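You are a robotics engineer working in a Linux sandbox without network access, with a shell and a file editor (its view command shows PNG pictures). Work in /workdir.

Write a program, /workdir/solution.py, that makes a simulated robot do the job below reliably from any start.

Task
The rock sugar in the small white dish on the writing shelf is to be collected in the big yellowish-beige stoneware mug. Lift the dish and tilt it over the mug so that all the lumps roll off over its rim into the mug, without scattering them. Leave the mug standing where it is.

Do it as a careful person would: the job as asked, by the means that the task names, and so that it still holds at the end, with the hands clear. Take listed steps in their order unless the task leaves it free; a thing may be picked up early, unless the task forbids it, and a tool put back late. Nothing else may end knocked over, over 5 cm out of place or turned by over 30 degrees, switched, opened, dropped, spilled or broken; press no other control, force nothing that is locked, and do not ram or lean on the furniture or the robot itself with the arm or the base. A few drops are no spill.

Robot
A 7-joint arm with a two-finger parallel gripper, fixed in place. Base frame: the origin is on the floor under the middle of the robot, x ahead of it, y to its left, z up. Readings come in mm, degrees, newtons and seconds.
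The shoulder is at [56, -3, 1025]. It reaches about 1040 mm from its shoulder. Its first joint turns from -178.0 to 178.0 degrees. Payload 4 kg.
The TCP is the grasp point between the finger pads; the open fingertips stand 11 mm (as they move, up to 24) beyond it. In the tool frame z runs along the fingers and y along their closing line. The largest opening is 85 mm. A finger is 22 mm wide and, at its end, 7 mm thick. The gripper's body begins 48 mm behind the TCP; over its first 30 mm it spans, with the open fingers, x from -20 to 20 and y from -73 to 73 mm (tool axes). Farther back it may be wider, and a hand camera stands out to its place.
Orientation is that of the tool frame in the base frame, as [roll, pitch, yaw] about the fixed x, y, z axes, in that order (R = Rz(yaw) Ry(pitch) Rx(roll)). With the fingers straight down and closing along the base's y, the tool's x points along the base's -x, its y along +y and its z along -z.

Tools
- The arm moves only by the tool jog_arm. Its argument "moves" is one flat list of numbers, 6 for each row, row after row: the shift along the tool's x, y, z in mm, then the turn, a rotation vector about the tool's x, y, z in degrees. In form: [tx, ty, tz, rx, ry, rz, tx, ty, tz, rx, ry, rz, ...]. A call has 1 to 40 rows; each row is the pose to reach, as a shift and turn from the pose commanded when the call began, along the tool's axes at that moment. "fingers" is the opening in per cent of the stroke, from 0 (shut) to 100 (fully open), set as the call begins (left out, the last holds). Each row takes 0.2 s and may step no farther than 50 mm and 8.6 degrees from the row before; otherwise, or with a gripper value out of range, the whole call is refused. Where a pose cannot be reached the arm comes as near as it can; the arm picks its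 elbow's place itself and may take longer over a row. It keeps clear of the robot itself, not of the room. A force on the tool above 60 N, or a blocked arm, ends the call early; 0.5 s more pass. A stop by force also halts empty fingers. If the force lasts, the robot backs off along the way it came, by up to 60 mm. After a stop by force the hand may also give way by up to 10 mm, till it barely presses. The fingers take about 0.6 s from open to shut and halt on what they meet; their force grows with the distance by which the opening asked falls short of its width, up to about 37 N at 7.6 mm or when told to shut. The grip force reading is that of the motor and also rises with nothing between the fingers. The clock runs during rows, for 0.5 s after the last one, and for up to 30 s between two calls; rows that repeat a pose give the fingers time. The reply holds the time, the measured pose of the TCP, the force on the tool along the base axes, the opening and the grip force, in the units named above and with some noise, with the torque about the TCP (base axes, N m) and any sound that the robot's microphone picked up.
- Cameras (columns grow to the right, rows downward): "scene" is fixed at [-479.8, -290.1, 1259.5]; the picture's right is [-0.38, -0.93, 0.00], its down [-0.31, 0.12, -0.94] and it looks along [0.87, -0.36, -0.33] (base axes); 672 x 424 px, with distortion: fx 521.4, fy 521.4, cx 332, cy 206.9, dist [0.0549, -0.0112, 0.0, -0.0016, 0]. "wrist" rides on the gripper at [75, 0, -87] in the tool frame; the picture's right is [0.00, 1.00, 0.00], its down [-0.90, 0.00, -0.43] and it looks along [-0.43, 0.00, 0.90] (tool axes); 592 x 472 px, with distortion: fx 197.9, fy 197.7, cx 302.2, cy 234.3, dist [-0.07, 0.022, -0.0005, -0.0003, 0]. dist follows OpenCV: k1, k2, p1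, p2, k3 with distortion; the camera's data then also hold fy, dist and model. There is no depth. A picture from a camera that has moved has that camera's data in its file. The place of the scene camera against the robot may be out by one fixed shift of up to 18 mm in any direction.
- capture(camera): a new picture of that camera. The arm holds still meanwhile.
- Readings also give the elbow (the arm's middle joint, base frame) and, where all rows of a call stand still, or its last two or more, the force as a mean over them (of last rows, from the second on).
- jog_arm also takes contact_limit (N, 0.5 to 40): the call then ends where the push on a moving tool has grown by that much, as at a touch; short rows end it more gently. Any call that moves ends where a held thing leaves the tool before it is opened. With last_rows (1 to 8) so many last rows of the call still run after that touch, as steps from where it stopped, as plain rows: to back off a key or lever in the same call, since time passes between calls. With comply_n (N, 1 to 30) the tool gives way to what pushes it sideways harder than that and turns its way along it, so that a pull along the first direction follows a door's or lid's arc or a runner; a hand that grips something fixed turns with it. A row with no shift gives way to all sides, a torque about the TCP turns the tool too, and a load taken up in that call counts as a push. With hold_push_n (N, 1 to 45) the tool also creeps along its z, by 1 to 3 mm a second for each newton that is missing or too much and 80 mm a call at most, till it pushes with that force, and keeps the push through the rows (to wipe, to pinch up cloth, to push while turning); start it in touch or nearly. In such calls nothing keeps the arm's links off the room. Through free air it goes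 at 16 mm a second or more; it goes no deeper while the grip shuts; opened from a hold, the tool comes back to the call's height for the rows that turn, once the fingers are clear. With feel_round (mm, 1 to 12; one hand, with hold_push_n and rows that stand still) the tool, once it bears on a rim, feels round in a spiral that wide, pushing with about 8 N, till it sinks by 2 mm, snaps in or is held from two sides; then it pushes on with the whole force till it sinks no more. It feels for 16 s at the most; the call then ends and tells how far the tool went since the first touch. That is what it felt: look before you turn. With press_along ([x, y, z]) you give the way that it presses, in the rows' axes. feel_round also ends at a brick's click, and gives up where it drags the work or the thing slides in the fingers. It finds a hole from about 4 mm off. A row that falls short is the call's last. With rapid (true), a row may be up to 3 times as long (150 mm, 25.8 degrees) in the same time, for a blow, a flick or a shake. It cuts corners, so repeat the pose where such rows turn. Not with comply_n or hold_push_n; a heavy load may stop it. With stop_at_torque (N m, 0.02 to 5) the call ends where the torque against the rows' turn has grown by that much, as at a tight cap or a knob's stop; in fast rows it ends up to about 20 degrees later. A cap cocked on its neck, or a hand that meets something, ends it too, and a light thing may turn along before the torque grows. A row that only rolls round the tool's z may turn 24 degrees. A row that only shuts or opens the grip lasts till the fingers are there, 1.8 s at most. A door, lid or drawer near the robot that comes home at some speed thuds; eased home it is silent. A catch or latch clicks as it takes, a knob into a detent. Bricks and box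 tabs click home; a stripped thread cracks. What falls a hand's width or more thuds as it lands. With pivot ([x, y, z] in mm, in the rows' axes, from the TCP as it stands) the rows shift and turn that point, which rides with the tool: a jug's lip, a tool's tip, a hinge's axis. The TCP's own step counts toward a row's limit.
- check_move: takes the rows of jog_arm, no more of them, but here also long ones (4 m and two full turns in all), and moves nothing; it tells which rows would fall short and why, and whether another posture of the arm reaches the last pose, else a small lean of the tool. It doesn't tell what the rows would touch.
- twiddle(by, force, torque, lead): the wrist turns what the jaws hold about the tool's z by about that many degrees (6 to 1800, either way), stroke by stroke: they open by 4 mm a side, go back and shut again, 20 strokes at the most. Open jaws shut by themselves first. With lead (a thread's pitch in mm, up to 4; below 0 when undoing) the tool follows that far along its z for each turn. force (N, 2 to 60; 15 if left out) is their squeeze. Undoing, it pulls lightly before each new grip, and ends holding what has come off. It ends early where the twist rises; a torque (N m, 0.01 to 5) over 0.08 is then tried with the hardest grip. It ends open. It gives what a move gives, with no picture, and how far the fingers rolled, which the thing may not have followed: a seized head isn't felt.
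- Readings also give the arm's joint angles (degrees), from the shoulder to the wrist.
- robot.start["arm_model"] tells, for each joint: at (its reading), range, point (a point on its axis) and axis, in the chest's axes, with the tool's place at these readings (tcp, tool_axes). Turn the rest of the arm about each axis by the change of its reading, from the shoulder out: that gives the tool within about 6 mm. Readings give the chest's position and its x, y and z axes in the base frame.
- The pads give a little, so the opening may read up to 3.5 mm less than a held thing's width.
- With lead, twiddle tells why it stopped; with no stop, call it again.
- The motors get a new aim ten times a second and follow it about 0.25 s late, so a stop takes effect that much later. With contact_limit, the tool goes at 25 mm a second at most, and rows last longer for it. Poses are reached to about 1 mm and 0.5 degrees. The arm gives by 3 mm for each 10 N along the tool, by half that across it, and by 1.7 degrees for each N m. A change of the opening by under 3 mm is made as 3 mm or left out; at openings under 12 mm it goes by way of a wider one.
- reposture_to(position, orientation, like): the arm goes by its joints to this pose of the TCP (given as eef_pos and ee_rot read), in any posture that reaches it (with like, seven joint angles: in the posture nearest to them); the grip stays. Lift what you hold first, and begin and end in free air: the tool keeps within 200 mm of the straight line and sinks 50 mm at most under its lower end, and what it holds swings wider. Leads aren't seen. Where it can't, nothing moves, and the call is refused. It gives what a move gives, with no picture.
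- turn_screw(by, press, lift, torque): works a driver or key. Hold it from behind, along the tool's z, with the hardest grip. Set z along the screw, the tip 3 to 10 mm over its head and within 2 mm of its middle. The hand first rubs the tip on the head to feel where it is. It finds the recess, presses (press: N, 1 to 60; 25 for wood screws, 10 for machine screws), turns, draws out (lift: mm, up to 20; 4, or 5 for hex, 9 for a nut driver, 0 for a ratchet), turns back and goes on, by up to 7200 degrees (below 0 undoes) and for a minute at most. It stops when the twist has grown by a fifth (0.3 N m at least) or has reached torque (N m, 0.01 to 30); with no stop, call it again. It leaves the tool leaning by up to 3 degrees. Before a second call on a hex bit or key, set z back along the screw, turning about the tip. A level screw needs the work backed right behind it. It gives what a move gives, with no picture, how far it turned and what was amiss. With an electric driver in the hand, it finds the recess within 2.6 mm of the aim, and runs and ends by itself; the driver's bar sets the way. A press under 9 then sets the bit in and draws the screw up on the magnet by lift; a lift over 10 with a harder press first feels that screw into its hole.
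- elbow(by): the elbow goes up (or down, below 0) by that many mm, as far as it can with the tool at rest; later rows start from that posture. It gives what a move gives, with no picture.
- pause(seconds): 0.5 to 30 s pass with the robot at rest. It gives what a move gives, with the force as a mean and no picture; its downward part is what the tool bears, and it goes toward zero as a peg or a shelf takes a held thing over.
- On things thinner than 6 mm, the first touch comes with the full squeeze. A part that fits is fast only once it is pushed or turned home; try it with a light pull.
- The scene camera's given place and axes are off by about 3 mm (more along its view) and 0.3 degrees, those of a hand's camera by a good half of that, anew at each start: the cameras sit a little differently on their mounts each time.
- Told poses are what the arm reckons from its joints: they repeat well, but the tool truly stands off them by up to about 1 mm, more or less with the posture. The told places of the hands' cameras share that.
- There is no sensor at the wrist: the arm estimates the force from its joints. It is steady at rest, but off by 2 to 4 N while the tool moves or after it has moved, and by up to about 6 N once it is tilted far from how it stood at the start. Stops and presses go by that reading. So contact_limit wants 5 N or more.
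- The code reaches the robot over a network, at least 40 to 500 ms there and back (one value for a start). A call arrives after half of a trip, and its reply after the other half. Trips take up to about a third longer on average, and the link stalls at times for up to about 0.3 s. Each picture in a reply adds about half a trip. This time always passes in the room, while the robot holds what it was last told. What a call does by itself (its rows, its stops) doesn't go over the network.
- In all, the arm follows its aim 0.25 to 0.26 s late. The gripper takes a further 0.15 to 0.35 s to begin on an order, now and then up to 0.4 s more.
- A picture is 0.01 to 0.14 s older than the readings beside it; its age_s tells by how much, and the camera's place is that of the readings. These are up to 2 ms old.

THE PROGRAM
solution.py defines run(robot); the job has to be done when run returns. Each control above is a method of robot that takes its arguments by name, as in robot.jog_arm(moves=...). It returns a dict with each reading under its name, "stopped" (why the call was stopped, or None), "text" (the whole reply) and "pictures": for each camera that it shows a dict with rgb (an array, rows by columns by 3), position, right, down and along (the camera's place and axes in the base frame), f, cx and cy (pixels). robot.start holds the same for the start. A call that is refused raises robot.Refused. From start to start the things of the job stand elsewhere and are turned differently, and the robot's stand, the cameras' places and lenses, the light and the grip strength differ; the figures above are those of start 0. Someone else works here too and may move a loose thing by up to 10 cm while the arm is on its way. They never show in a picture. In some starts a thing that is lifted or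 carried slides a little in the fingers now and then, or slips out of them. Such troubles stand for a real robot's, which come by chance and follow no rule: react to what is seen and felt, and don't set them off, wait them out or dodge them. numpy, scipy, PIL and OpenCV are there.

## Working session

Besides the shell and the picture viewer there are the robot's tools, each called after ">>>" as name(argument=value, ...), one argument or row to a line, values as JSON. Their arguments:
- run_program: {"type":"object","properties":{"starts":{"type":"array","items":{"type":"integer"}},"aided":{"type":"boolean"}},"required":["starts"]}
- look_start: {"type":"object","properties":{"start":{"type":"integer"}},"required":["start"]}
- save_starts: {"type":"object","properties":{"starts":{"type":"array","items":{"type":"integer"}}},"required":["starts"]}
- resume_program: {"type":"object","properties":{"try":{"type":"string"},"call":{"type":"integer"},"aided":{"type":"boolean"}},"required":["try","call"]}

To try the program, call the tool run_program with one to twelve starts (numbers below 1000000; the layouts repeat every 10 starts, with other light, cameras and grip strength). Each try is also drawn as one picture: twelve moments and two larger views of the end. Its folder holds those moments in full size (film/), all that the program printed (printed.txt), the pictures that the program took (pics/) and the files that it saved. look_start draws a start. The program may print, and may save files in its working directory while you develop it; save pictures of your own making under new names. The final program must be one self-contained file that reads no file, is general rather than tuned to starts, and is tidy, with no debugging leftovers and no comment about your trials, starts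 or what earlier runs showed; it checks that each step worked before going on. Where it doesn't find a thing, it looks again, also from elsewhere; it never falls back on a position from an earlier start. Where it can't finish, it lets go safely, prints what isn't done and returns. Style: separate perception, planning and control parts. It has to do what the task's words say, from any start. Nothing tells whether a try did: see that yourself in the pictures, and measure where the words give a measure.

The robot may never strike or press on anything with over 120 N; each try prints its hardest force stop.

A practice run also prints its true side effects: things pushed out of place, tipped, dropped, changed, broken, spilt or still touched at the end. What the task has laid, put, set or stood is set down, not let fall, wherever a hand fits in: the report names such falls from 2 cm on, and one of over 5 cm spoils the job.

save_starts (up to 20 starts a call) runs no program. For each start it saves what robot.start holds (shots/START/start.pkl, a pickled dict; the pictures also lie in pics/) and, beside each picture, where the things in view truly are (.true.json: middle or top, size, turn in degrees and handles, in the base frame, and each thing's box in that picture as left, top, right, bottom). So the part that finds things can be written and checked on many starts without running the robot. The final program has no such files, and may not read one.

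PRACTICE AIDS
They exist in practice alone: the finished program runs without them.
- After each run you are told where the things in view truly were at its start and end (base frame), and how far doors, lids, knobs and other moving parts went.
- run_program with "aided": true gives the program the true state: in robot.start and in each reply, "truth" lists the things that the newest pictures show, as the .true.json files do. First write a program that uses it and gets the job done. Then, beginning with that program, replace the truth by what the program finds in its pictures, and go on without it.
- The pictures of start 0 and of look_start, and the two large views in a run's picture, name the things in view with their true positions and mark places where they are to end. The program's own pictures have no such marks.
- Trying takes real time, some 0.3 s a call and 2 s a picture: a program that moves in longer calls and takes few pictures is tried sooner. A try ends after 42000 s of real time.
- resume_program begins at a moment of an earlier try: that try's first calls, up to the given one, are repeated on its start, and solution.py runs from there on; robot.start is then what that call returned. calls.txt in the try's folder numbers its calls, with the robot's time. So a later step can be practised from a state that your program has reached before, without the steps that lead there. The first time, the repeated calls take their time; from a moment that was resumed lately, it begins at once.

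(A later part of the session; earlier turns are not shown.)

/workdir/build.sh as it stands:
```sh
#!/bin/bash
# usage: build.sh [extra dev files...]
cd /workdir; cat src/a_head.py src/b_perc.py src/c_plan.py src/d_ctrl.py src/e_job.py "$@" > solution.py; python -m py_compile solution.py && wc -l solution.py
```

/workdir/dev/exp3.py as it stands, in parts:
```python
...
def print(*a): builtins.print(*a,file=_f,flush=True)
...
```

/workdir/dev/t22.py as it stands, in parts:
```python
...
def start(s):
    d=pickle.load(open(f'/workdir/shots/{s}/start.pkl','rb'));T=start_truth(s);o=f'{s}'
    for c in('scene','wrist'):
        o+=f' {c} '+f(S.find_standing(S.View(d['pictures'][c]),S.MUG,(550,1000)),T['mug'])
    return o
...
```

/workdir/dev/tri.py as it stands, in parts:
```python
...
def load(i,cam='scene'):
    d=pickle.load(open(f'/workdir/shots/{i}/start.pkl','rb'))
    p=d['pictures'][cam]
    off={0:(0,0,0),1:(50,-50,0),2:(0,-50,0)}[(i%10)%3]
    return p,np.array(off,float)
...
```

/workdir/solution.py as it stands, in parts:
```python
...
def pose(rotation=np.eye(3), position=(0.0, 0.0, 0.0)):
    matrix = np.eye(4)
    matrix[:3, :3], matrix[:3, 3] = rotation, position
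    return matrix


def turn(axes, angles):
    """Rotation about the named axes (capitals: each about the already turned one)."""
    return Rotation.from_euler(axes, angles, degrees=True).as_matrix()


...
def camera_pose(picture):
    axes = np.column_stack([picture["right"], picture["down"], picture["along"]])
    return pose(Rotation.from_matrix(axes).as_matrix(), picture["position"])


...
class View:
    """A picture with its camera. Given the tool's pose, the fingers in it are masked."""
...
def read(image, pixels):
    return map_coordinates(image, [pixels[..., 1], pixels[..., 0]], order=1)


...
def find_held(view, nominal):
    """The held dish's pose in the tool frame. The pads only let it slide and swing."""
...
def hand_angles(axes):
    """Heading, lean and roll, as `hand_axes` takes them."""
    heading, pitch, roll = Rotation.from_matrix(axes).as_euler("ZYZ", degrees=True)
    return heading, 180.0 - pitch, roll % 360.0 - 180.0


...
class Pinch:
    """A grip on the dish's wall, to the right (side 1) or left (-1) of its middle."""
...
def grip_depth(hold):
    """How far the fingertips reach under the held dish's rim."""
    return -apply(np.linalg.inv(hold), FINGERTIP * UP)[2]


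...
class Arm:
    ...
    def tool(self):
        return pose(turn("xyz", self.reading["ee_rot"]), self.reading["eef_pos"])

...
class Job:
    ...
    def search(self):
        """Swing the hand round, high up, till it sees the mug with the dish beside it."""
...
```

>>> run_program(
  starts=[100,101,102],
  aided=true,
)

```text
start 100: the program ran to its end; ended at 93 s after 42 calls; force stops 0; side effects: none; picture: runs/017_start100/film.png
truly, at the start (base frame, mm): sugar dish middle [200.0, -620.0, 745.0], turned -90.0 degrees; stoneware mug middle [74.0, -704.0, 787.0], turned -165.0 degrees
truly, at the end (base frame, mm): sugar dish middle [200.0, -617.0, 745.0], turned -84.0 degrees; stoneware mug middle [74.0, -704.0, 787.0], turned -165.0 degrees; pencil middle [148.0, -834.0, 809.0], turned -29.0 degrees; pen middle [200.0, -836.0, 795.0], turned -152.0 degrees; marker pen middle [177.0, -833.0, 791.0], turned 17.0 degrees; pen middle [151.0, -865.0, 795.0], turned 29.0 degrees; pencil middle [203.0, -865.0, 809.0], turned 150.0 degrees; booklet middle [369.0, -757.0, 786.0], turned -173.0 degrees; booklet middle [370.0, -759.0, 782.0], turned -173.0 degrees; envelope middle [-79.0, -755.0, 742.0], turned 7.0 degrees; envelope middle [-80.0, -753.0, 741.0], turned 1.0 degrees; booklet middle [-77.0, -754.0, 737.0], turned 1.0 degrees; pen pot middle [175.0, -850.0, 769.0], turned -90.0 degrees; booklet middle [-71.0, -750.0, 729.0], turned -3.0 degrees; pen middle [174.0, -878.0, 795.0], turned 91.0 degrees; letter middle [380.0, -770.0, 789.0], its own corners [[434.0, -596.0, 789.0], [234.0, -661.0, 789.0], [326.0, -944.0, 786.0], [525.0, -879.0, 785.0]], 100% lying open
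Done: the sugar is in the mug and the dish is back in its place.

start 101: the program ran to its end; ended at 97 s after 41 calls; force stops 0; side effects: none; picture: runs/017_start101/film.png
truly, at the start (base frame, mm): sugar dish middle [250.0, -670.0, 745.0], turned -90.0 degrees; stoneware mug middle [124.0, -754.0, 787.0], turned -165.0 degrees
truly, at the end (base frame, mm): sugar dish middle [250.0, -666.0, 745.0], turned -83.0 degrees; stoneware mug middle [124.0, -754.0, 787.0], turned -165.0 degrees; pencil middle [198.0, -884.0, 809.0], turned -29.0 degrees; pen middle [250.0, -886.0, 795.0], turned -152.0 degrees; marker pen middle [227.0, -883.0, 791.0], turned 17.0 degrees; pen middle [201.0, -915.0, 795.0], turned 29.0 degrees; pencil middle [253.0, -915.0, 809.0], turned 150.0 degrees; envelope middle [-29.0, -805.0, 742.0], turned 7.0 degrees; envelope middle [-30.0, -803.0, 741.0], turned 1.0 degrees; booklet middle [-27.0, -804.0, 737.0], turned 1.0 degrees; booklet middle [419.0, -807.0, 786.0], turned -173.0 degrees; booklet middle [-21.0, -800.0, 729.0], turned -3.0 degrees; booklet middle [420.0, -809.0, 782.0], turned -173.0 degrees; envelope middle [-29.0, -804.0, 732.0], turned 7.0 degrees; pen pot middle [225.0, -900.0, 769.0], turned -90.0 degrees; booklet middle [-20.0, -805.0, 722.0], turned 0.0 degrees
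Done: the sugar is in the mug and the dish is back in its place.

start 102: the program ran to its end; ended at 88 s after 41 calls; force stops 0; side effects: none; picture: runs/017_start102/film.png
truly, at the start (base frame, mm): sugar dish middle [200.0, -670.0, 745.0], turned -90.0 degrees; stoneware mug middle [74.0, -754.0, 787.0], turned -165.0 degrees
truly, at the end (base frame, mm): sugar dish middle [198.0, -669.0, 745.0], turned -88.0 degrees; stoneware mug middle [74.0, -754.0, 787.0], turned -165.0 degrees; pencil middle [148.0, -884.0, 809.0], turned -29.0 degrees; pen middle [200.0, -886.0, 795.0], turned -152.0 degrees; marker pen middle [177.0, -883.0, 791.0], turned 17.0 degrees; pen middle [151.0, -915.0, 795.0], turned 29.0 degrees; pencil middle [203.0, -915.0, 809.0], turned 150.0 degrees; booklet middle [369.0, -807.0, 786.0], turned -173.0 degrees; booklet middle [370.0, -809.0, 782.0], turned -173.0 degrees; envelope middle [-79.0, -805.0, 742.0], turned 7.0 degrees; envelope middle [-80.0, -803.0, 741.0], turned 1.0 degrees; pen pot middle [175.0, -900.0, 769.0], turned -90.0 degrees; booklet middle [-77.0, -804.0, 737.0], turned 1.0 degrees; booklet middle [-71.0, -800.0, 729.0], turned -3.0 degrees; pen middle [174.0, -928.0, 795.0], turned 91.0 degrees; letter middle [380.0, -820.0, 789.0], its own corners [[434.0, -646.0, 789.0], [234.0, -711.0, 789.0], [326.0, -994.0, 786.0], [525.0, -929.0, 785.0]], 100% lying open
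Done: the sugar is in the mug and the dish is back in its place.
```

```bash
cd /workdir; for s in 100 101 102; do grep -e level_dish -e put_back runs/017_start$s/log.txt | grep -v '^pic' | cut -c1-300; echo; done
```

```text
  53.1 pour/level_dish/_m {'moves': 1} [ 122.8 -680.2  936.2] w 6.1 F [ 2.7  3.6 -3.2] [-52  80  42 113 -30 -94  99] 
  55.4 pour/level_dish/_m {'moves': 8} [ 115.  -518.9  999.9] w 6.1 F [ 3.1  2.8 -4.8] [ -48   77   40  145  -37 -118   84]  out of reach, approached as far as the arm can: row 8 (row 8: joint 4, 6 at its end (1 is at the shoulder); short by 20.0 mm and 0.0 degrees)
  56.5 pour/level_dish/_m/pause {'seconds': 0.5} [ 114.8 -519.   999.9] w 6.1 F [ 3.3  2.8 -4.6] [ -48   77   40  145  -37 -118   84]  mean force: [3.27, 2.75, -4.57]
  69.2 pour/level_dish/reposture {'position': [38.55398320396041, -517.3311608987926, 987.3020415749514], 'orientation': [180.0, -20.000000000000004, -87.51783848759301]} [  38.6 -517.3  987. ] w 6.1 F [-0.1  1.6 -2.5] [-95  19  -2  99  -2  43   8] 
  72.2 withdraw/put_back/pass_over/_m {'moves': 10} [ 160.4 -612.7  929.3] w 6.1 F [-0.2  1.8 -1.7] [-77  36   4  80   2  48 -14] 
  74.0 withdraw/put_back/pass_over/_m {'moves': 1} [ 161.  -612.1  928.4] w 6.1 F [ 0.5  1.6 -1.4] [-77  36   4  80   1  48 -14] 
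  80.6 withdraw/put_back/_m {'moves': 15, 'contact_limit': 7.0} [ 160.2 -612.8  779.2] w 6.1 F [ 0.5  0.9 -0.7] [-77  48   3  88   2  26 -15] 
  83.9 withdraw/put_back/_m {'moves': 11, 'contact_limit': 7.0} [ 160.5 -612.4  767.2] w 6.1 F [0.1 1.7 3. ] [-77  49   4  90   2  23 -16] 

  58.9 pour/level_dish/_m {'moves': 6} [ 165.2 -776.   945. ] w 5.9 F [ 1.7  0.  -3.7] [-58  52  38  98  18 -36  89] 
  61.5 pour/level_dish/_m {'moves': 8} [ 146.3 -596.9 1015.4] w 5.9 F [ 1.5 -0.4 -3.2] [-45  30  48 130  17 -44 100] 
  69.4 pour/level_dish/reposture {'position': [77.40136668807571, -572.0217515851762, 987.1160693435737], 'orientation': [180.0, -20.000000000000014, -83.67408623987689]} [  77.2 -571.9  987.6] w 5.9 F [-0.2 -0.4 -2.8] [-80  25  14  89 -12  47  15] 
  72.9 withdraw/put_back/pass_over/_m {'moves': 10} [ 209.8 -663.1  927.5] w 5.9 F [ 0.5  0.7 -3.2] [-67  45  18  66 -12  55  -5] 
  75.5 withdraw/put_back/pass_over/_m {'moves': 1} [ 209.8 -663.2  928.3] w 5.9 F [-0.1  0.3 -3.8] [-68  44  17  66 -12  54  -5] 
  82.3 withdraw/put_back/_m {'moves': 15, 'contact_limit': 7.0} [ 209.2 -663.8  778.6] w 5.9 F [-0.3 -1.8 -2.5] [-69  55  14  75 -15  34  -3] 
  85.8 withdraw/put_back/_m {'moves': 11, 'contact_limit': 7.0} [ 209.9 -663.6  766.6] w 5.9 F [-0.2  0.3  2.1] [-69  56  14  75 -16  34  -2] 

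  57.2 pour/level_dish/_m {'moves': 11} [  85.1 -815.8  944.3] w 6.4 F [-0.8 -0.5  1.4] [-91  50  -5  63   5  26 107] 
  59.4 pour/level_dish/_m {'moves': 8} [  79.2 -635.5 1015. ] w 6.4 F [-2.1 -1.4 -1.9] [-93  23  -6  99   6  16 105] 
  64.1 pour/level_dish/reposture {'position': [37.856099769768505, -562.6161366346856, 983.6105010119577], 'orientation': [180.0, -20.000000000000004, -87.73843092162139]} [  38.3 -562.6  984. ] w 6.4 F [-1.6  1.1 -0.1] [-64  28  45  92 -32  51  31] 
  67.0 withdraw/put_back/pass_over/_m {'moves': 10} [ 159.  -664.6  924.5] w 6.4 F [-1.   0.2 -1.7] [-59  47  44  70 -35  56   9] 
  68.6 withdraw/put_back/pass_over/_m {'moves': 1} [ 157.2 -663.1  926. ] w 6.4 F [-1.5 -0.2 -1.5] [-57  46  45  73 -37  54  10] 
  75.1 withdraw/put_back/_m {'moves': 15, 'contact_limit': 7.0} [ 157.6 -664.9  779.3] w 6.4 F [-1.   0.4 -1.2] [-61  56  35  81 -44  35  18] 
  78.5 withdraw/put_back/_m {'moves': 12, 'contact_limit': 7.0} [ 158.5 -664.3  764.4] w 6.4 F [-2.3  0.1  2.6] [-62  58  34  80 -45  34  18] 
```

```bash
cd /workdir; ./build.sh; awk 'length>100{print FILENAME": "FNR": "length}' solution.py; python -m pyflakes solution.py 2>&1 | head; python - <<'E'
import ast,re
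s=open('/workdir/solution.py').read();t=ast.parse(s)
names=set()
for n in ast.walk(t):
    if isinstance(n,(ast.FunctionDef,ast.ClassDef)):names.add(n.name)
for n in t.body:
    if isinstance(n,ast.Assign):names|={x.id for x in n.targets if isinstance(x,ast.Name)}
print('used once:',[n for n in names if len(re.findall(r'\b'+n+r'\b',s))<2])
print([l for l in s.split('\n') if re.search(r'open\(|truth|pickle|trial|start [0-9]',l)])
E
sed -n '/^# -* the job/,$p' solution.py | awk 'length>96'
```

```text
928 solution.py
python3.13: No module named pyflakes
used once: ['run']
[]
                         mm=10.0, contact_limit=TOUCH), "something is in the way above the dish")
            require(not choosy or (slide < 6.5 and swing < 12.0), "the dish slid in the fingers")
        require(arm.has_wall and arm.opening < 3 * DISH.wall, "the fingers missed the dish's wall")
            aside = pose(position=70.0 * UP - 180.0 * direction(self.reach.heading_to(self.mug)))
```

>>> run_program(
  starts=[40,41,42,43,44,45,46,47,48,49,50,51],
)

```text
start 40: the program ran to its end; ended at 89 s after 39 calls; force stops 0; side effects: none; picture: runs/018_start40/film.png
truly, at the start (base frame, mm): sugar dish middle [200.0, -620.0, 745.0], turned -90.0 degrees; stoneware mug middle [74.0, -704.0, 787.0], turned -165.0 degrees
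truly, at the end (base frame, mm): sugar dish middle [200.0, -617.0, 745.0], turned -85.0 degrees; stoneware mug middle [74.0, -704.0, 787.0], turned -165.0 degrees; pencil middle [148.0, -834.0, 809.0], turned -29.0 degrees; pen middle [200.0, -836.0, 795.0], turned -152.0 degrees; marker pen middle [177.0, -833.0, 791.0], turned 17.0 degrees; pen middle [151.0, -865.0, 795.0], turned 29.0 degrees; pencil middle [203.0, -865.0, 809.0], turned 150.0 degrees; booklet middle [369.0, -757.0, 786.0], turned -173.0 degrees; booklet middle [370.0, -759.0, 782.0], turned -173.0 degrees; envelope middle [-79.0, -755.0, 742.0], turned 7.0 degrees; envelope middle [-80.0, -753.0, 741.0], turned 1.0 degrees; pen pot middle [175.0, -850.0, 769.0], turned -90.0 degrees; booklet middle [-77.0, -754.0, 737.0], turned 1.0 degrees; booklet middle [-71.0, -750.0, 729.0], turned -3.0 degrees; pen middle [174.0, -878.0, 795.0], turned 91.0 degrees; letter middle [380.0, -770.0, 789.0], its own corners [[434.0, -596.0, 789.0], [234.0, -661.0, 789.0], [326.0, -944.0, 786.0], [525.0, -879.0, 785.0]], 100% lying open
Done: the sugar is in the mug and the dish is back in its place.

start 41: the program ran to its end; ended at 85 s after 39 calls; force stops 0; side effects: none; picture: runs/018_start41/film.png
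truly, at the start (base frame, mm): sugar dish middle [250.0, -670.0, 745.0], turned -90.0 degrees; stoneware mug middle [124.0, -754.0, 787.0], turned -165.0 degrees
truly, at the end (base frame, mm): sugar dish middle [257.0, -663.0, 745.0], turned -89.0 degrees; stoneware mug middle [124.0, -754.0, 787.0], turned -165.0 degrees; pencil middle [198.0, -884.0, 809.0], turned -29.0 degrees; pen middle [250.0, -886.0, 795.0], turned -152.0 degrees; marker pen middle [227.0, -883.0, 791.0], turned 17.0 degrees; pen middle [201.0, -915.0, 795.0], turned 29.0 degrees; pencil middle [253.0, -915.0, 809.0], turned 150.0 degrees; booklet middle [419.0, -807.0, 786.0], turned -173.0 degrees; envelope middle [-29.0, -805.0, 742.0], turned 7.0 degrees; envelope middle [-30.0, -803.0, 741.0], turned 1.0 degrees; booklet middle [-27.0, -804.0, 737.0], turned 1.0 degrees; booklet middle [-21.0, -800.0, 729.0], turned -3.0 degrees; booklet middle [420.0, -809.0, 782.0], turned -173.0 degrees; pen pot middle [225.0, -900.0, 769.0], turned -90.0 degrees; pen middle [224.0, -928.0, 795.0], turned 91.0 degrees; envelope middle [-29.0, -804.0, 732.0], turned 7.0 degrees
Done: the sugar is in the mug and the dish is back in its place.

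start 42: the program ran to its end; ended at 94 s after 39 calls; force stops 0; side effects: none; picture: runs/018_start42/film.png
truly, at the start (base frame, mm): sugar dish middle [200.0, -670.0, 745.0], turned -90.0 degrees; stoneware mug middle [74.0, -754.0, 787.0], turned -165.0 degrees; crumpled wrapper middle [-418.0, -641.0, 1151.0], turned 180.0 degrees
truly, at the end (base frame, mm): sugar dish middle [198.0, -670.0, 745.0], turned -86.0 degrees; stoneware mug middle [74.0, -754.0, 787.0], turned -165.0 degrees; pencil middle [148.0, -884.0, 809.0], turned -29.0 degrees; pen middle [200.0, -886.0, 795.0], turned -152.0 degrees; marker pen middle [177.0, -883.0, 791.0], turned 17.0 degrees; pen middle [151.0, -915.0, 795.0], turned 29.0 degrees; pencil middle [203.0, -915.0, 809.0], turned 150.0 degrees; booklet middle [369.0, -807.0, 786.0], turned -173.0 degrees; booklet middle [370.0, -809.0, 782.0], turned -173.0 degrees; envelope middle [-79.0, -805.0, 742.0], turned 7.0 degrees; envelope middle [-80.0, -803.0, 741.0], turned 1.0 degrees; booklet middle [-77.0, -804.0, 737.0], turned 1.0 degrees; booklet middle [-71.0, -800.0, 729.0], turned -3.0 degrees; pen pot middle [175.0, -900.0, 769.0], turned -90.0 degrees; pen middle [174.0, -928.0, 795.0], turned 91.0 degrees; letter middle [380.0, -820.0, 789.0], its own corners [[434.0, -646.0, 789.0], [234.0, -711.0, 789.0], [326.0, -994.0, 786.0], [525.0, -929.0, 785.0]], 100% lying open
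Done: the sugar is in the mug and the dish is back in its place.

start 43: the program ran to its end; ended at 85 s after 39 calls; force stops 0; side effects: none; picture: runs/018_start43/film.png
truly, at the start (base frame, mm): sugar dish middle [200.0, -620.0, 745.0], turned -90.0 degrees; stoneware mug middle [74.0, -704.0, 787.0], turned -165.0 degrees
truly, at the end (base frame, mm): sugar dish middle [199.0, -620.0, 745.0], turned -88.0 degrees; stoneware mug middle [74.0, -704.0, 787.0], turned -165.0 degrees; pencil middle [148.0, -834.0, 809.0], turned -29.0 degrees; pen middle [200.0, -836.0, 795.0], turned -152.0 degrees; marker pen middle [177.0, -833.0, 791.0], turned 17.0 degrees; pen middle [151.0, -865.0, 795.0], turned 29.0 degrees; pencil middle [203.0, -865.0, 809.0], turned 150.0 degrees; booklet middle [369.0, -757.0, 786.0], turned -173.0 degrees; booklet middle [370.0, -759.0, 782.0], turned -173.0 degrees; envelope middle [-79.0, -755.0, 742.0], turned 7.0 degrees; envelope middle [-80.0, -753.0, 741.0], turned 1.0 degrees; pen pot middle [175.0, -850.0, 769.0], turned -90.0 degrees; booklet middle [-77.0, -754.0, 737.0], turned 1.0 degrees; booklet middle [-71.0, -750.0, 729.0], turned -3.0 degrees; pen middle [174.0, -878.0, 795.0], turned 91.0 degrees; letter middle [380.0, -770.0, 789.0], its own corners [[434.0, -596.0, 789.0], [234.0, -661.0, 789.0], [326.0, -944.0, 786.0], [525.0, -879.0, 785.0]], 100% lying open
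Done: the sugar is in the mug and the dish is back in its place.

start 44: the program ran to its end; ended at 98 s after 39 calls; force stops 0; side effects: none; picture: runs/018_start44/film.png
truly, at the start (base frame, mm): sugar dish middle [250.0, -670.0, 745.0], turned -90.0 degrees; stoneware mug middle [124.0, -754.0, 787.0], turned -165.0 degrees; crumpled wrapper middle [-368.0, -641.0, 1151.0], turned 180.0 degrees
truly, at the end (base frame, mm): sugar dish middle [250.0, -670.0, 745.0], turned -88.0 degrees; stoneware mug middle [124.0, -754.0, 787.0], turned -165.0 degrees; pencil middle [198.0, -884.0, 809.0], turned -29.0 degrees; pen middle [250.0, -886.0, 795.0], turned -152.0 degrees; marker pen middle [227.0, -883.0, 791.0], turned 17.0 degrees; pen middle [201.0, -915.0, 795.0], turned 29.0 degrees; pencil middle [253.0, -915.0, 809.0], turned 150.0 degrees; envelope middle [-29.0, -805.0, 742.0], turned 7.0 degrees; booklet middle [419.0, -807.0, 786.0], turned -173.0 degrees; envelope middle [-30.0, -803.0, 741.0], turned 1.0 degrees; booklet middle [-27.0, -804.0, 737.0], turned 1.0 degrees; booklet middle [-21.0, -800.0, 729.0], turned -3.0 degrees; booklet middle [420.0, -809.0, 782.0], turned -173.0 degrees; pen pot middle [225.0, -900.0, 769.0], turned -90.0 degrees; envelope middle [-29.0, -804.0, 732.0], turned 7.0 degrees; pen middle [224.0, -928.0, 795.0], turned 91.0 degrees
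Done: the sugar is in the mug and the dish is back in its place.

start 45: the program ran to its end; ended at 82 s after 39 calls; force stops 0; side effects: none; picture: runs/018_start45/film.png
truly, at the start (base frame, mm): sugar dish middle [200.0, -670.0, 745.0], turned -90.0 degrees; stoneware mug middle [74.0, -754.0, 787.0], turned -165.0 degrees
truly, at the end (base frame, mm): sugar dish middle [206.0, -664.0, 745.0], turned -89.0 degrees; stoneware mug middle [74.0, -754.0, 787.0], turned -165.0 degrees; pencil middle [148.0, -884.0, 809.0], turned -29.0 degrees; pen middle [200.0, -886.0, 795.0], turned -152.0 degrees; marker pen middle [177.0, -883.0, 791.0], turned 17.0 degrees; pen middle [151.0, -915.0, 795.0], turned 29.0 degrees; pencil middle [203.0, -915.0, 809.0], turned 150.0 degrees; booklet middle [369.0, -807.0, 786.0], turned -173.0 degrees; booklet middle [370.0, -809.0, 782.0], turned -173.0 degrees; envelope middle [-79.0, -805.0, 742.0], turned 7.0 degrees; envelope middle [-80.0, -803.0, 741.0], turned 1.0 degrees; pen pot middle [175.0, -900.0, 769.0], turned -90.0 degrees; booklet middle [-77.0, -804.0, 737.0], turned 1.0 degrees; booklet middle [-71.0, -800.0, 729.0], turned -3.0 degrees; pen middle [174.0, -928.0, 795.0], turned 91.0 degrees; letter middle [380.0, -820.0, 789.0], its own corners [[434.0, -646.0, 789.0], [234.0, -711.0, 789.0], [326.0, -994.0, 786.0], [525.0, -929.0, 785.0]], 100% lying open
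Done: the sugar is in the mug and the dish is back in its place.

start 46: the program ran to its end; ended at 95 s after 40 calls; force stops 0; side effects: none; picture: runs/018_start46/film.png
truly, at the start (base frame, mm): sugar dish middle [200.0, -620.0, 745.0], turned -90.0 degrees; stoneware mug middle [74.0, -704.0, 787.0], turned -165.0 degrees
truly, at the end (base frame, mm): sugar dish middle [214.0, -607.0, 745.0], turned -93.0 degrees; stoneware mug middle [74.0, -704.0, 787.0], turned -165.0 degrees; pencil middle [148.0, -834.0, 809.0], turned -29.0 degrees; pen middle [200.0, -836.0, 795.0], turned -152.0 degrees; marker pen middle [177.0, -833.0, 791.0], turned 17.0 degrees; booklet middle [370.0, -757.0, 786.0], turned -173.0 degrees; pencil middle [203.0, -865.0, 809.0], turned 150.0 degrees; pen middle [151.0, -865.0, 795.0], turned 29.0 degrees; booklet middle [371.0, -759.0, 782.0], turned -173.0 degrees; letter middle [380.0, -770.0, 789.0], its own corners [[435.0, -597.0, 789.0], [235.0, -661.0, 789.0], [326.0, -944.0, 786.0], [526.0, -879.0, 785.0]], 100% lying open; pen pot middle [175.0, -850.0, 769.0], turned -90.0 degrees; envelope middle [-79.0, -755.0, 742.0], turned 7.0 degrees; envelope middle [-80.0, -753.0, 741.0], turned 1.0 degrees; booklet middle [-77.0, -754.0, 737.0], turned 1.0 degrees; booklet middle [-71.0, -750.0, 729.0], turned -3.0 degrees; pen middle [174.0, -878.0, 795.0], turned 91.0 degrees
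Done: the sugar is in the mug and the dish is back in its place.

start 47: the program ran to its end; ended at 88 s after 39 calls; force stops 0; side effects: none; picture: runs/018_start47/film.png
truly, at the start (base frame, mm): sugar dish middle [250.0, -670.0, 745.0], turned -90.0 degrees; stoneware mug middle [124.0, -754.0, 787.0], turned -165.0 degrees
truly, at the end (base frame, mm): sugar dish middle [251.0, -667.0, 745.0], turned -90.0 degrees; stoneware mug middle [124.0, -754.0, 787.0], turned -165.0 degrees; pencil middle [198.0, -884.0, 809.0], turned -29.0 degrees; pen middle [250.0, -886.0, 795.0], turned -152.0 degrees; marker pen middle [227.0, -883.0, 791.0], turned 17.0 degrees; pen middle [201.0, -915.0, 795.0], turned 29.0 degrees; pencil middle [253.0, -915.0, 809.0], turned 150.0 degrees; envelope middle [-29.0, -805.0, 742.0], turned 7.0 degrees; envelope middle [-30.0, -803.0, 741.0], turned 1.0 degrees; booklet middle [419.0, -807.0, 786.0], turned -173.0 degrees; booklet middle [-27.0, -804.0, 737.0], turned 1.0 degrees; booklet middle [-21.0, -800.0, 729.0], turned -3.0 degrees; booklet middle [420.0, -809.0, 782.0], turned -173.0 degrees; pen pot middle [225.0, -900.0, 769.0], turned -90.0 degrees; envelope middle [-29.0, -804.0, 732.0], turned 7.0 degrees; pen middle [224.0, -928.0, 795.0], turned 91.0 degrees
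Done: the sugar is in the mug and the dish is back in its place.

start 48: the program ran to its end; ended at 78 s after 39 calls; force stops 0; side effects: none; picture: runs/018_start48/film.png
truly, at the start (base frame, mm): sugar dish middle [200.0, -670.0, 745.0], turned -90.0 degrees; stoneware mug middle [74.0, -754.0, 787.0], turned -165.0 degrees
truly, at the end (base frame, mm): sugar dish middle [201.0, -666.0, 745.0], turned -83.0 degrees; stoneware mug middle [74.0, -754.0, 787.0], turned -165.0 degrees; pencil middle [148.0, -884.0, 809.0], turned -29.0 degrees; pen middle [200.0, -886.0, 795.0], turned -152.0 degrees; marker pen middle [177.0, -883.0, 791.0], turned 17.0 degrees; pen middle [151.0, -915.0, 795.0], turned 29.0 degrees; pencil middle [203.0, -915.0, 809.0], turned 150.0 degrees; booklet middle [369.0, -807.0, 786.0], turned -173.0 degrees; booklet middle [370.0, -809.0, 782.0], turned -173.0 degrees; envelope middle [-79.0, -805.0, 742.0], turned 7.0 degrees; envelope middle [-80.0, -803.0, 741.0], turned 1.0 degrees; pen pot middle [175.0, -900.0, 769.0], turned -90.0 degrees; booklet middle [-77.0, -804.0, 737.0], turned 1.0 degrees; booklet middle [-71.0, -800.0, 729.0], turned -3.0 degrees; letter middle [380.0, -820.0, 789.0], its own corners [[434.0, -646.0, 789.0], [234.0, -711.0, 789.0], [326.0, -994.0, 786.0], [525.0, -929.0, 785.0]], 100% lying open; pen middle [174.0, -928.0, 795.0], turned 91.0 degrees
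Done: the sugar is in the mug and the dish is back in its place.

start 49: the program ran to its end; ended at 86 s after 40 calls; force stops 0; side effects: none; picture: runs/018_start49/film.png
truly, at the start (base frame, mm): sugar dish middle [200.0, -620.0, 745.0], turned -90.0 degrees; stoneware mug middle [74.0, -704.0, 787.0], turned -165.0 degrees
truly, at the end (base frame, mm): sugar dish middle [198.0, -625.0, 745.0], turned -94.0 degrees; stoneware mug middle [74.0, -704.0, 787.0], turned -165.0 degrees; pencil middle [148.0, -834.0, 809.0], turned -29.0 degrees; pen middle [200.0, -836.0, 795.0], turned -152.0 degrees; marker pen middle [178.0, -833.0, 791.0], turned 17.0 degrees; pen middle [151.0, -865.0, 795.0], turned 29.0 degrees; pencil middle [203.0, -865.0, 809.0], turned 150.0 degrees; booklet middle [370.0, -757.0, 786.0], turned -173.0 degrees; booklet middle [370.0, -759.0, 782.0], turned -173.0 degrees; envelope middle [-79.0, -755.0, 742.0], turned 7.0 degrees; envelope middle [-80.0, -753.0, 741.0], turned 1.0 degrees; pen pot middle [176.0, -850.0, 769.0], turned -90.0 degrees; booklet middle [-76.0, -754.0, 737.0], turned 1.0 degrees; pen middle [174.0, -878.0, 795.0], turned 91.0 degrees; booklet middle [-71.0, -750.0, 729.0], turned -3.0 degrees; letter middle [380.0, -770.0, 789.0], its own corners [[434.0, -596.0, 789.0], [234.0, -661.0, 789.0], [326.0, -944.0, 786.0], [525.0, -879.0, 785.0]], 100% lying open
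Done: the sugar is in the mug and the dish is back in its place.

start 50: the program ran to its end; ended at 92 s after 40 calls; force stops 0; side effects: none; picture: runs/018_start50/film.png
truly, at the start (base frame, mm): sugar dish middle [200.0, -620.0, 745.0], turned -90.0 degrees; stoneware mug middle [74.0, -704.0, 787.0], turned -165.0 degrees
truly, at the end (base frame, mm): sugar dish middle [198.0, -619.0, 745.0], turned -87.0 degrees; stoneware mug middle [74.0, -704.0, 787.0], turned -165.0 degrees; pencil middle [148.0, -834.0, 809.0], turned -29.0 degrees; pen middle [200.0, -836.0, 795.0], turned -152.0 degrees; marker pen middle [177.0, -833.0, 791.0], turned 17.0 degrees; pen middle [151.0, -865.0, 795.0], turned 29.0 degrees; pencil middle [203.0, -865.0, 809.0], turned 150.0 degrees; booklet middle [369.0, -757.0, 786.0], turned -173.0 degrees; booklet middle [370.0, -759.0, 782.0], turned -173.0 degrees; envelope middle [-79.0, -755.0, 742.0], turned 7.0 degrees; envelope middle [-80.0, -753.0, 741.0], turned 1.0 degrees; pen pot middle [175.0, -850.0, 769.0], turned -90.0 degrees; booklet middle [-77.0, -754.0, 737.0], turned 1.0 degrees; booklet middle [-71.0, -750.0, 729.0], turned -3.0 degrees; pen middle [174.0, -878.0, 795.0], turned 91.0 degrees; letter middle [380.0, -770.0, 789.0], its own corners [[434.0, -596.0, 789.0], [234.0, -661.0, 789.0], [326.0, -944.0, 786.0], [525.0, -879.0, 785.0]], 100% lying open
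Done: the sugar is in the mug and the dish is back in its place.

start 51: the program ran to its end; ended at 85 s after 39 calls; force stops 0; side effects: none; picture: runs/018_start51/film.png
truly, at the start (base frame, mm): sugar dish middle [250.0, -670.0, 745.0], turned -90.0 degrees; stoneware mug middle [124.0, -754.0, 787.0], turned -165.0 degrees; crumpled wrapper middle [-368.0, -641.0, 1151.0], turned 180.0 degrees
truly, at the end (base frame, mm): sugar dish middle [257.0, -665.0, 745.0], turned -90.0 degrees; stoneware mug middle [124.0, -754.0, 787.0], turned -165.0 degrees; pencil middle [198.0, -884.0, 809.0], turned -29.0 degrees; pen middle [250.0, -886.0, 795.0], turned -152.0 degrees; marker pen middle [227.0, -883.0, 791.0], turned 17.0 degrees; pen middle [201.0, -915.0, 795.0], turned 29.0 degrees; pencil middle [253.0, -915.0, 809.0], turned 150.0 degrees; booklet middle [420.0, -807.0, 786.0], turned -173.0 degrees; envelope middle [-29.0, -805.0, 742.0], turned 7.0 degrees; envelope middle [-30.0, -803.0, 741.0], turned 1.0 degrees; booklet middle [-27.0, -804.0, 737.0], turned 1.0 degrees; booklet middle [420.0, -809.0, 782.0], turned -173.0 degrees; booklet middle [-21.0, -800.0, 729.0], turned -3.0 degrees; pen pot middle [225.0, -900.0, 769.0], turned -90.0 degrees; envelope middle [-29.0, -804.0, 732.0], turned 7.0 degrees; pen middle [224.0, -928.0, 795.0], turned 91.0 degrees
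Done: the sugar is in the mug and the dish is back in its place.
```

```bash
cd /workdir; ls runs/018_start46/pics | head -40; cat runs/018_start46/calls.txt | cut -c1-150 | tail -22
cat > dev/fin2.py <<'E'
import sys,glob,cv2,numpy as np
ims=[]
for r in sorted(glob.glob('/workdir/runs/'+sys.argv[1])):
    f=sorted(glob.glob(r+'/pics/*_wrist.png'))
    im=cv2.imread(f[-2])[20:300,140:430];im=(255*(im/255.)**0.75).astype(np.uint8)
    im=cv2.resize(im,None,fx=1.55,fy=1.55,interpolation=cv2.INTER_CUBIC)
    cv2.putText(im,r.split('/')[-1],(4,16),0,0.55,(0,255,255),1);ims.append(im)
while len(ims)%4:ims.append(ims[0]*0)
cv2.imwrite('/workdir/dev/v/a.png',np.vstack([np.hstack(ims[i:i+4]) for i in range(0,len(ims),4)]))
E
python dev/fin2.py '018_*'
```

```text
000_scene.json
000_scene.png
000_wrist.json
000_wrist.png
003_wrist.json
003_wrist.png
006_wrist.json
006_wrist.png
011_wrist.json
011_wrist.png
014_wrist.json
014_wrist.png
018_wrist.json
018_wrist.png
020_wrist.json
020_wrist.png
023_wrist.json
023_wrist.png
030_wrist.json
030_wrist.png
036_wrist.json
036_wrist.png
038_wrist.json
038_wrist.png
043_wrist.json
043_wrist.png
051_wrist.json
051_wrist.png
054_wrist.json
054_wrist.png
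19 42.4 s elbow
20 42.8 s check_move
21 48.9 s jog_arm
22 49.3 s capture
23 57.0 s jog_arm
24 58.9 s pause
25 65.2 s jog_arm
26 65.6 s capture
27 68.7 s jog_arm
28 69.1 s capture
29 70.5 s jog_arm
30 77.6 s jog_arm
31 78.0 s capture
32 81.9 s jog_arm
33 83.4 s pause
34 85.4 s jog_arm
35 87.7 s jog_arm
36 89.4 s jog_arm
37 89.8 s capture
38 92.3 s jog_arm
39 94.1 s jog_arm
40 94.5 s capture
```

View /workdir/dev/v/a.png

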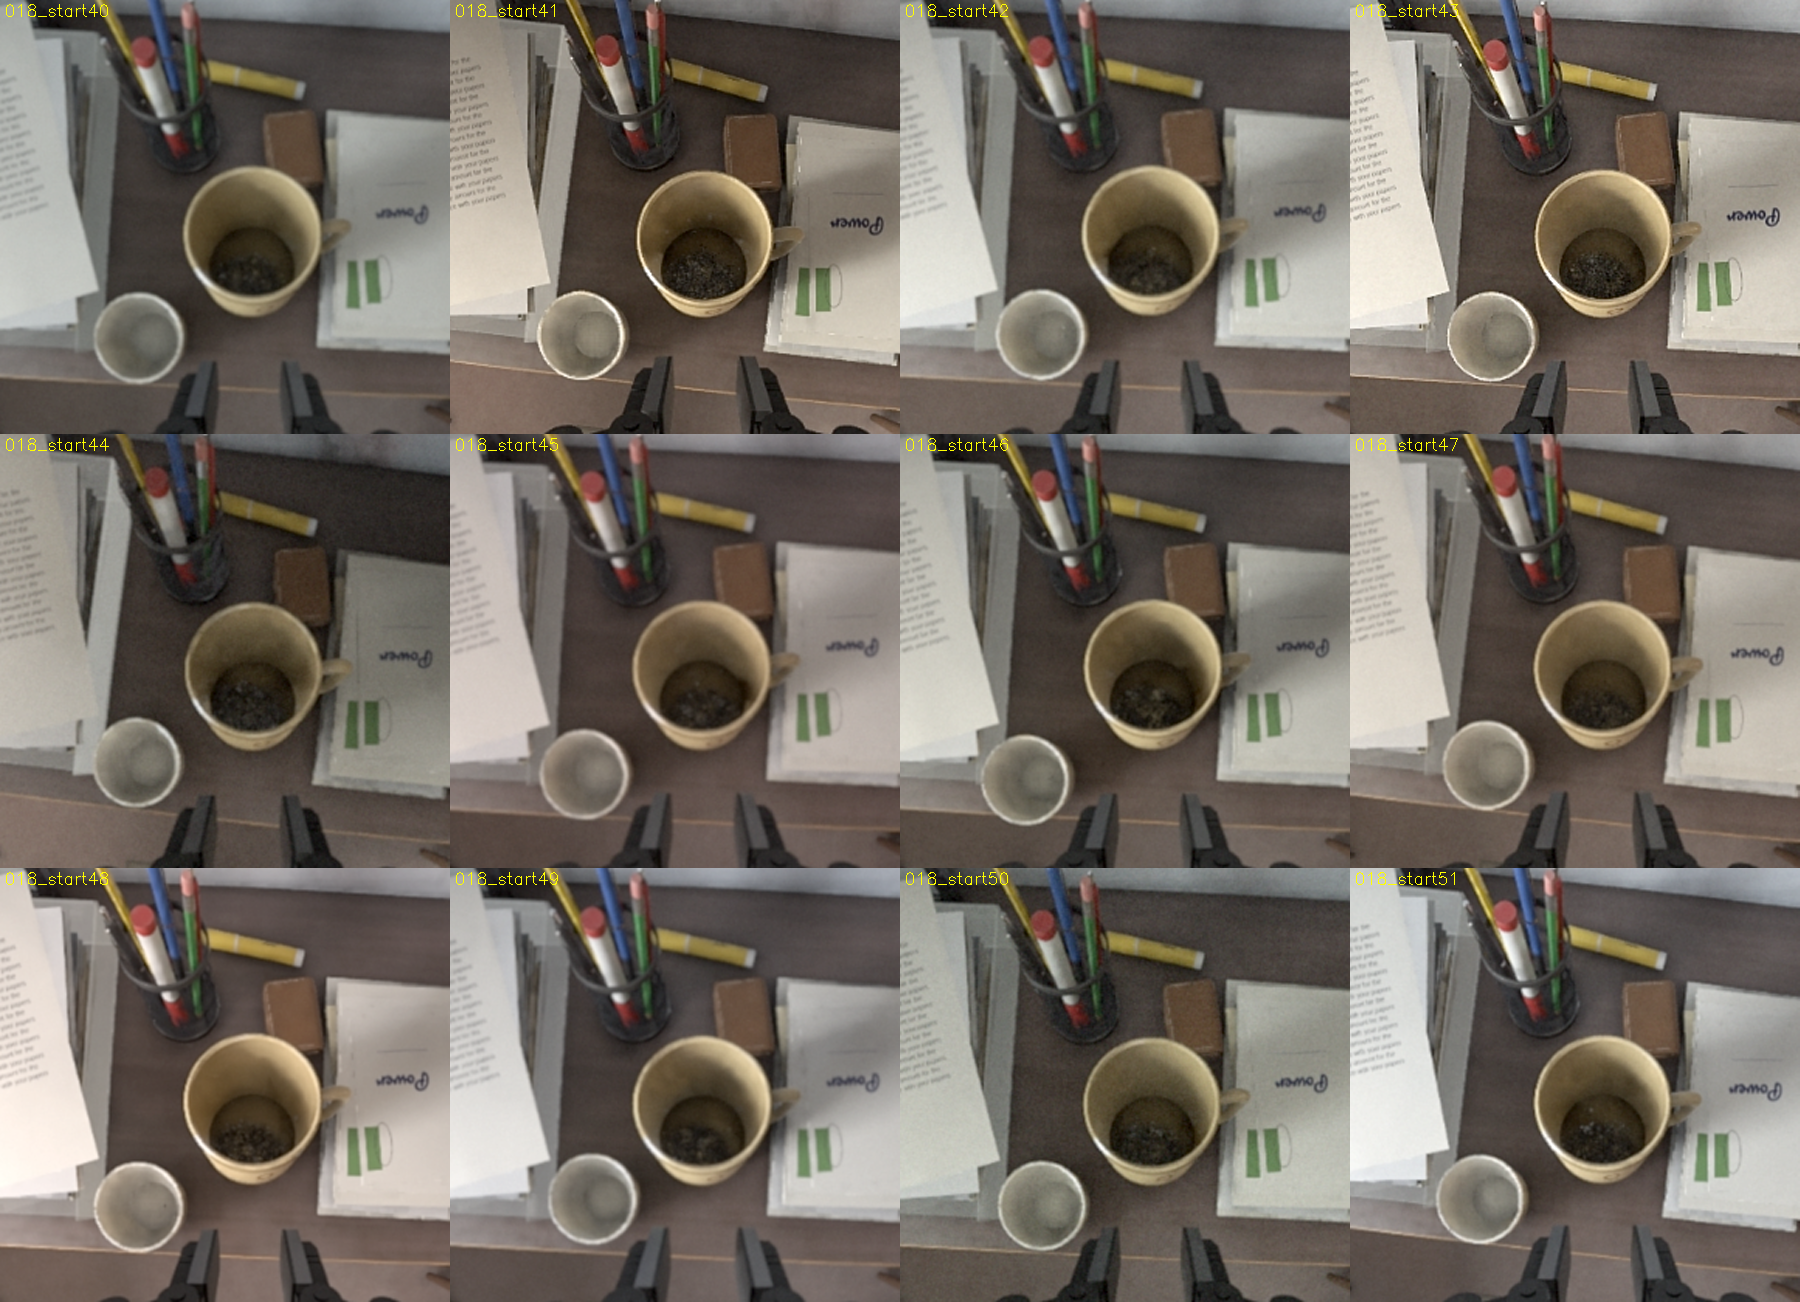

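```bash
cd /workdir; cat runs/018_start46/pics/038_wrist.json; echo; cat > dev/replay.py <<'E'
import sys,glob,json,numpy as np,cv2
exec(open('/workdir/solution.py').read())
np.set_printoptions(precision=1,suppress=True,linewidth=200)
import pickle
def pic(f):
    j=json.load(open(f[:-4]+'.json'));j['rgb']=cv2.imread(f)[...,::-1].copy();return j
d=pickle.load(open('/workdir/shots/100/start.pkl','rb'))
mount=np.linalg.inv(camera_pose(d['pictures']['wrist']))@pose(turn('xyz',d['ee_rot']),d['eef_pos'])
for r in sorted(glob.glob('/workdir/runs/'+sys.argv[1])):
    F=sorted(glob.glob(r+'/pics/*_wrist.png'))[5:-2];out=[]
    for f in F:
        p=pic(f);v=View(p,camera_pose(p)@mount,6.0)
        nom=Pinch(0,20,1).hold;h=find_held(v,nom)
        if h is None:out.append('None');continue
        D=np.linalg.inv(nom)@h;out.append('%.0f/%.0f'%(grip_depth(h),Rotation.from_matrix(D[:3,:3]).as_rotvec(degrees=True)[1]))
    print(r.split('/')[-1],' '.join(out),'| tool',v.tool[:3,3],np.array(hand_angles(v.tool[:3,:3])),'dish',None if h is None else (v.tool@h)[:3,3])
E
python dev/replay.py '018_*'
python - <<'E'
import cv2,glob,numpy as np
F=sorted(glob.glob('/workdir/runs/018_start48/pics/*_wrist.png'))
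a=[cv2.resize(cv2.imread(F[i])[y:y+h,x:x+h],(600,600),interpolation=cv2.INTER_CUBIC) for i,x,y,h in((-5,80,100,260),(-3,80,100,260),(-2,190,200,80))]
cv2.imwrite('/workdir/dev/v/a.png',(255*(np.hstack(a)/255.)**0.7).astype(np.uint8))
E
```

```text
{"position": [167.4, -675.4, 1017.8], "right": [-0.9985, 0.0514, -0.0193], "down": [0.0408, 0.9306, 0.3638], "along": [0.0367, 0.3624, -0.9313], "f": 197.9, "cx": 302.2, "cy": 234.3, "fy": 197.7, "dist": [-0.07, 0.022, -0.0005, -0.0003, 0], "model": "radial", "age_s": 0.025}
018_start40 30/-1 28/-1 27/-2 28/-0 27/-1 28/-2 27/-0 | tool [ 161.5 -612.2  780.1] [-89.5  18.3   2.6] dish [ 204.3 -615.6  782.7]
018_start41 27/7 26/6 23/-1 26/-7 22/-8 23/-9 23/-12 | tool [ 215.1 -665.6  785. ] [-89.9   5.7   0.4] dish [ 255.9 -669.5  781.9]
018_start42 26/0 26/-1 26/-1 26/1 25/-5 26/-2 26/-1 | tool [ 159.7 -674.4  776.4] [-75.7  18.5   2.8] dish [ 201.  -668.   778.1]
018_start43 33/1 29/-1 29/-1 32/-3 29/-3 29/-1 30/2 | tool [ 157.2 -617.3  781.8] [-92.5  19.8  -0.3] dish [ 200.1 -621.8  786.7]
018_start44 30/1 29/-1 29/-2 30/-1 27/-4 30/-4 26/-2 | tool [ 213.1 -667.7  777.6] [-89.8  17.   -0.3] dish [ 256.3 -670.9  778.6]
018_start45 28/1 26/-0 27/-1 22/-14 22/-18 22/-19 23/-20 | tool [ 165.6 -665.7  787.5] [ 12.8   1.4 102.1] dish [ 206.9 -665.7  784.4]
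018_start46 29/-2 29/1 29/-1 28/-5 28/-18 29/-18 28/-21 | tool [ 172.6 -607.4  779.1] [-89.5   4.4   3.4] dish [ 214.1 -609.8  779.9]
018_start47 26/1 26/1 26/-4 27/-3 26/-7 26/-9 25/-9 | tool [ 212.3 -663.4  783.8] [-84.8   9.1   5.1] dish [ 254.1 -667.3  784.1]
018_start48 29/2 27/-0 28/-1 29/-2 27/-3 27/-4 27/-3 | tool [ 161.8 -661.6  777. ] [-90.8  16.3   2.4] dish [ 204.2 -664.7  779.5]
018_start49 30/4 28/2 27/1 27/2 27/2 27/1 27/2 | tool [ 158.2 -616.6  784.7] [-89.8  20.9   2.9] dish [ 199.1 -624.9  788.2]
018_start50 28/1 28/1 29/-0 28/1 29/-0 28/-0 29/0 | tool [ 159.5 -614.1  776.1] [-91.1  19.    1.7] dish [ 200.9 -618.6  780.4]
018_start51 27/1 27/1 25/-2 23/-6 24/-16 23/-20 21/-20 | tool [ 218.3 -665.8  782.9] [ 36.4   1.4 127.1] dish [ 260.  -666.4  777.9]
```

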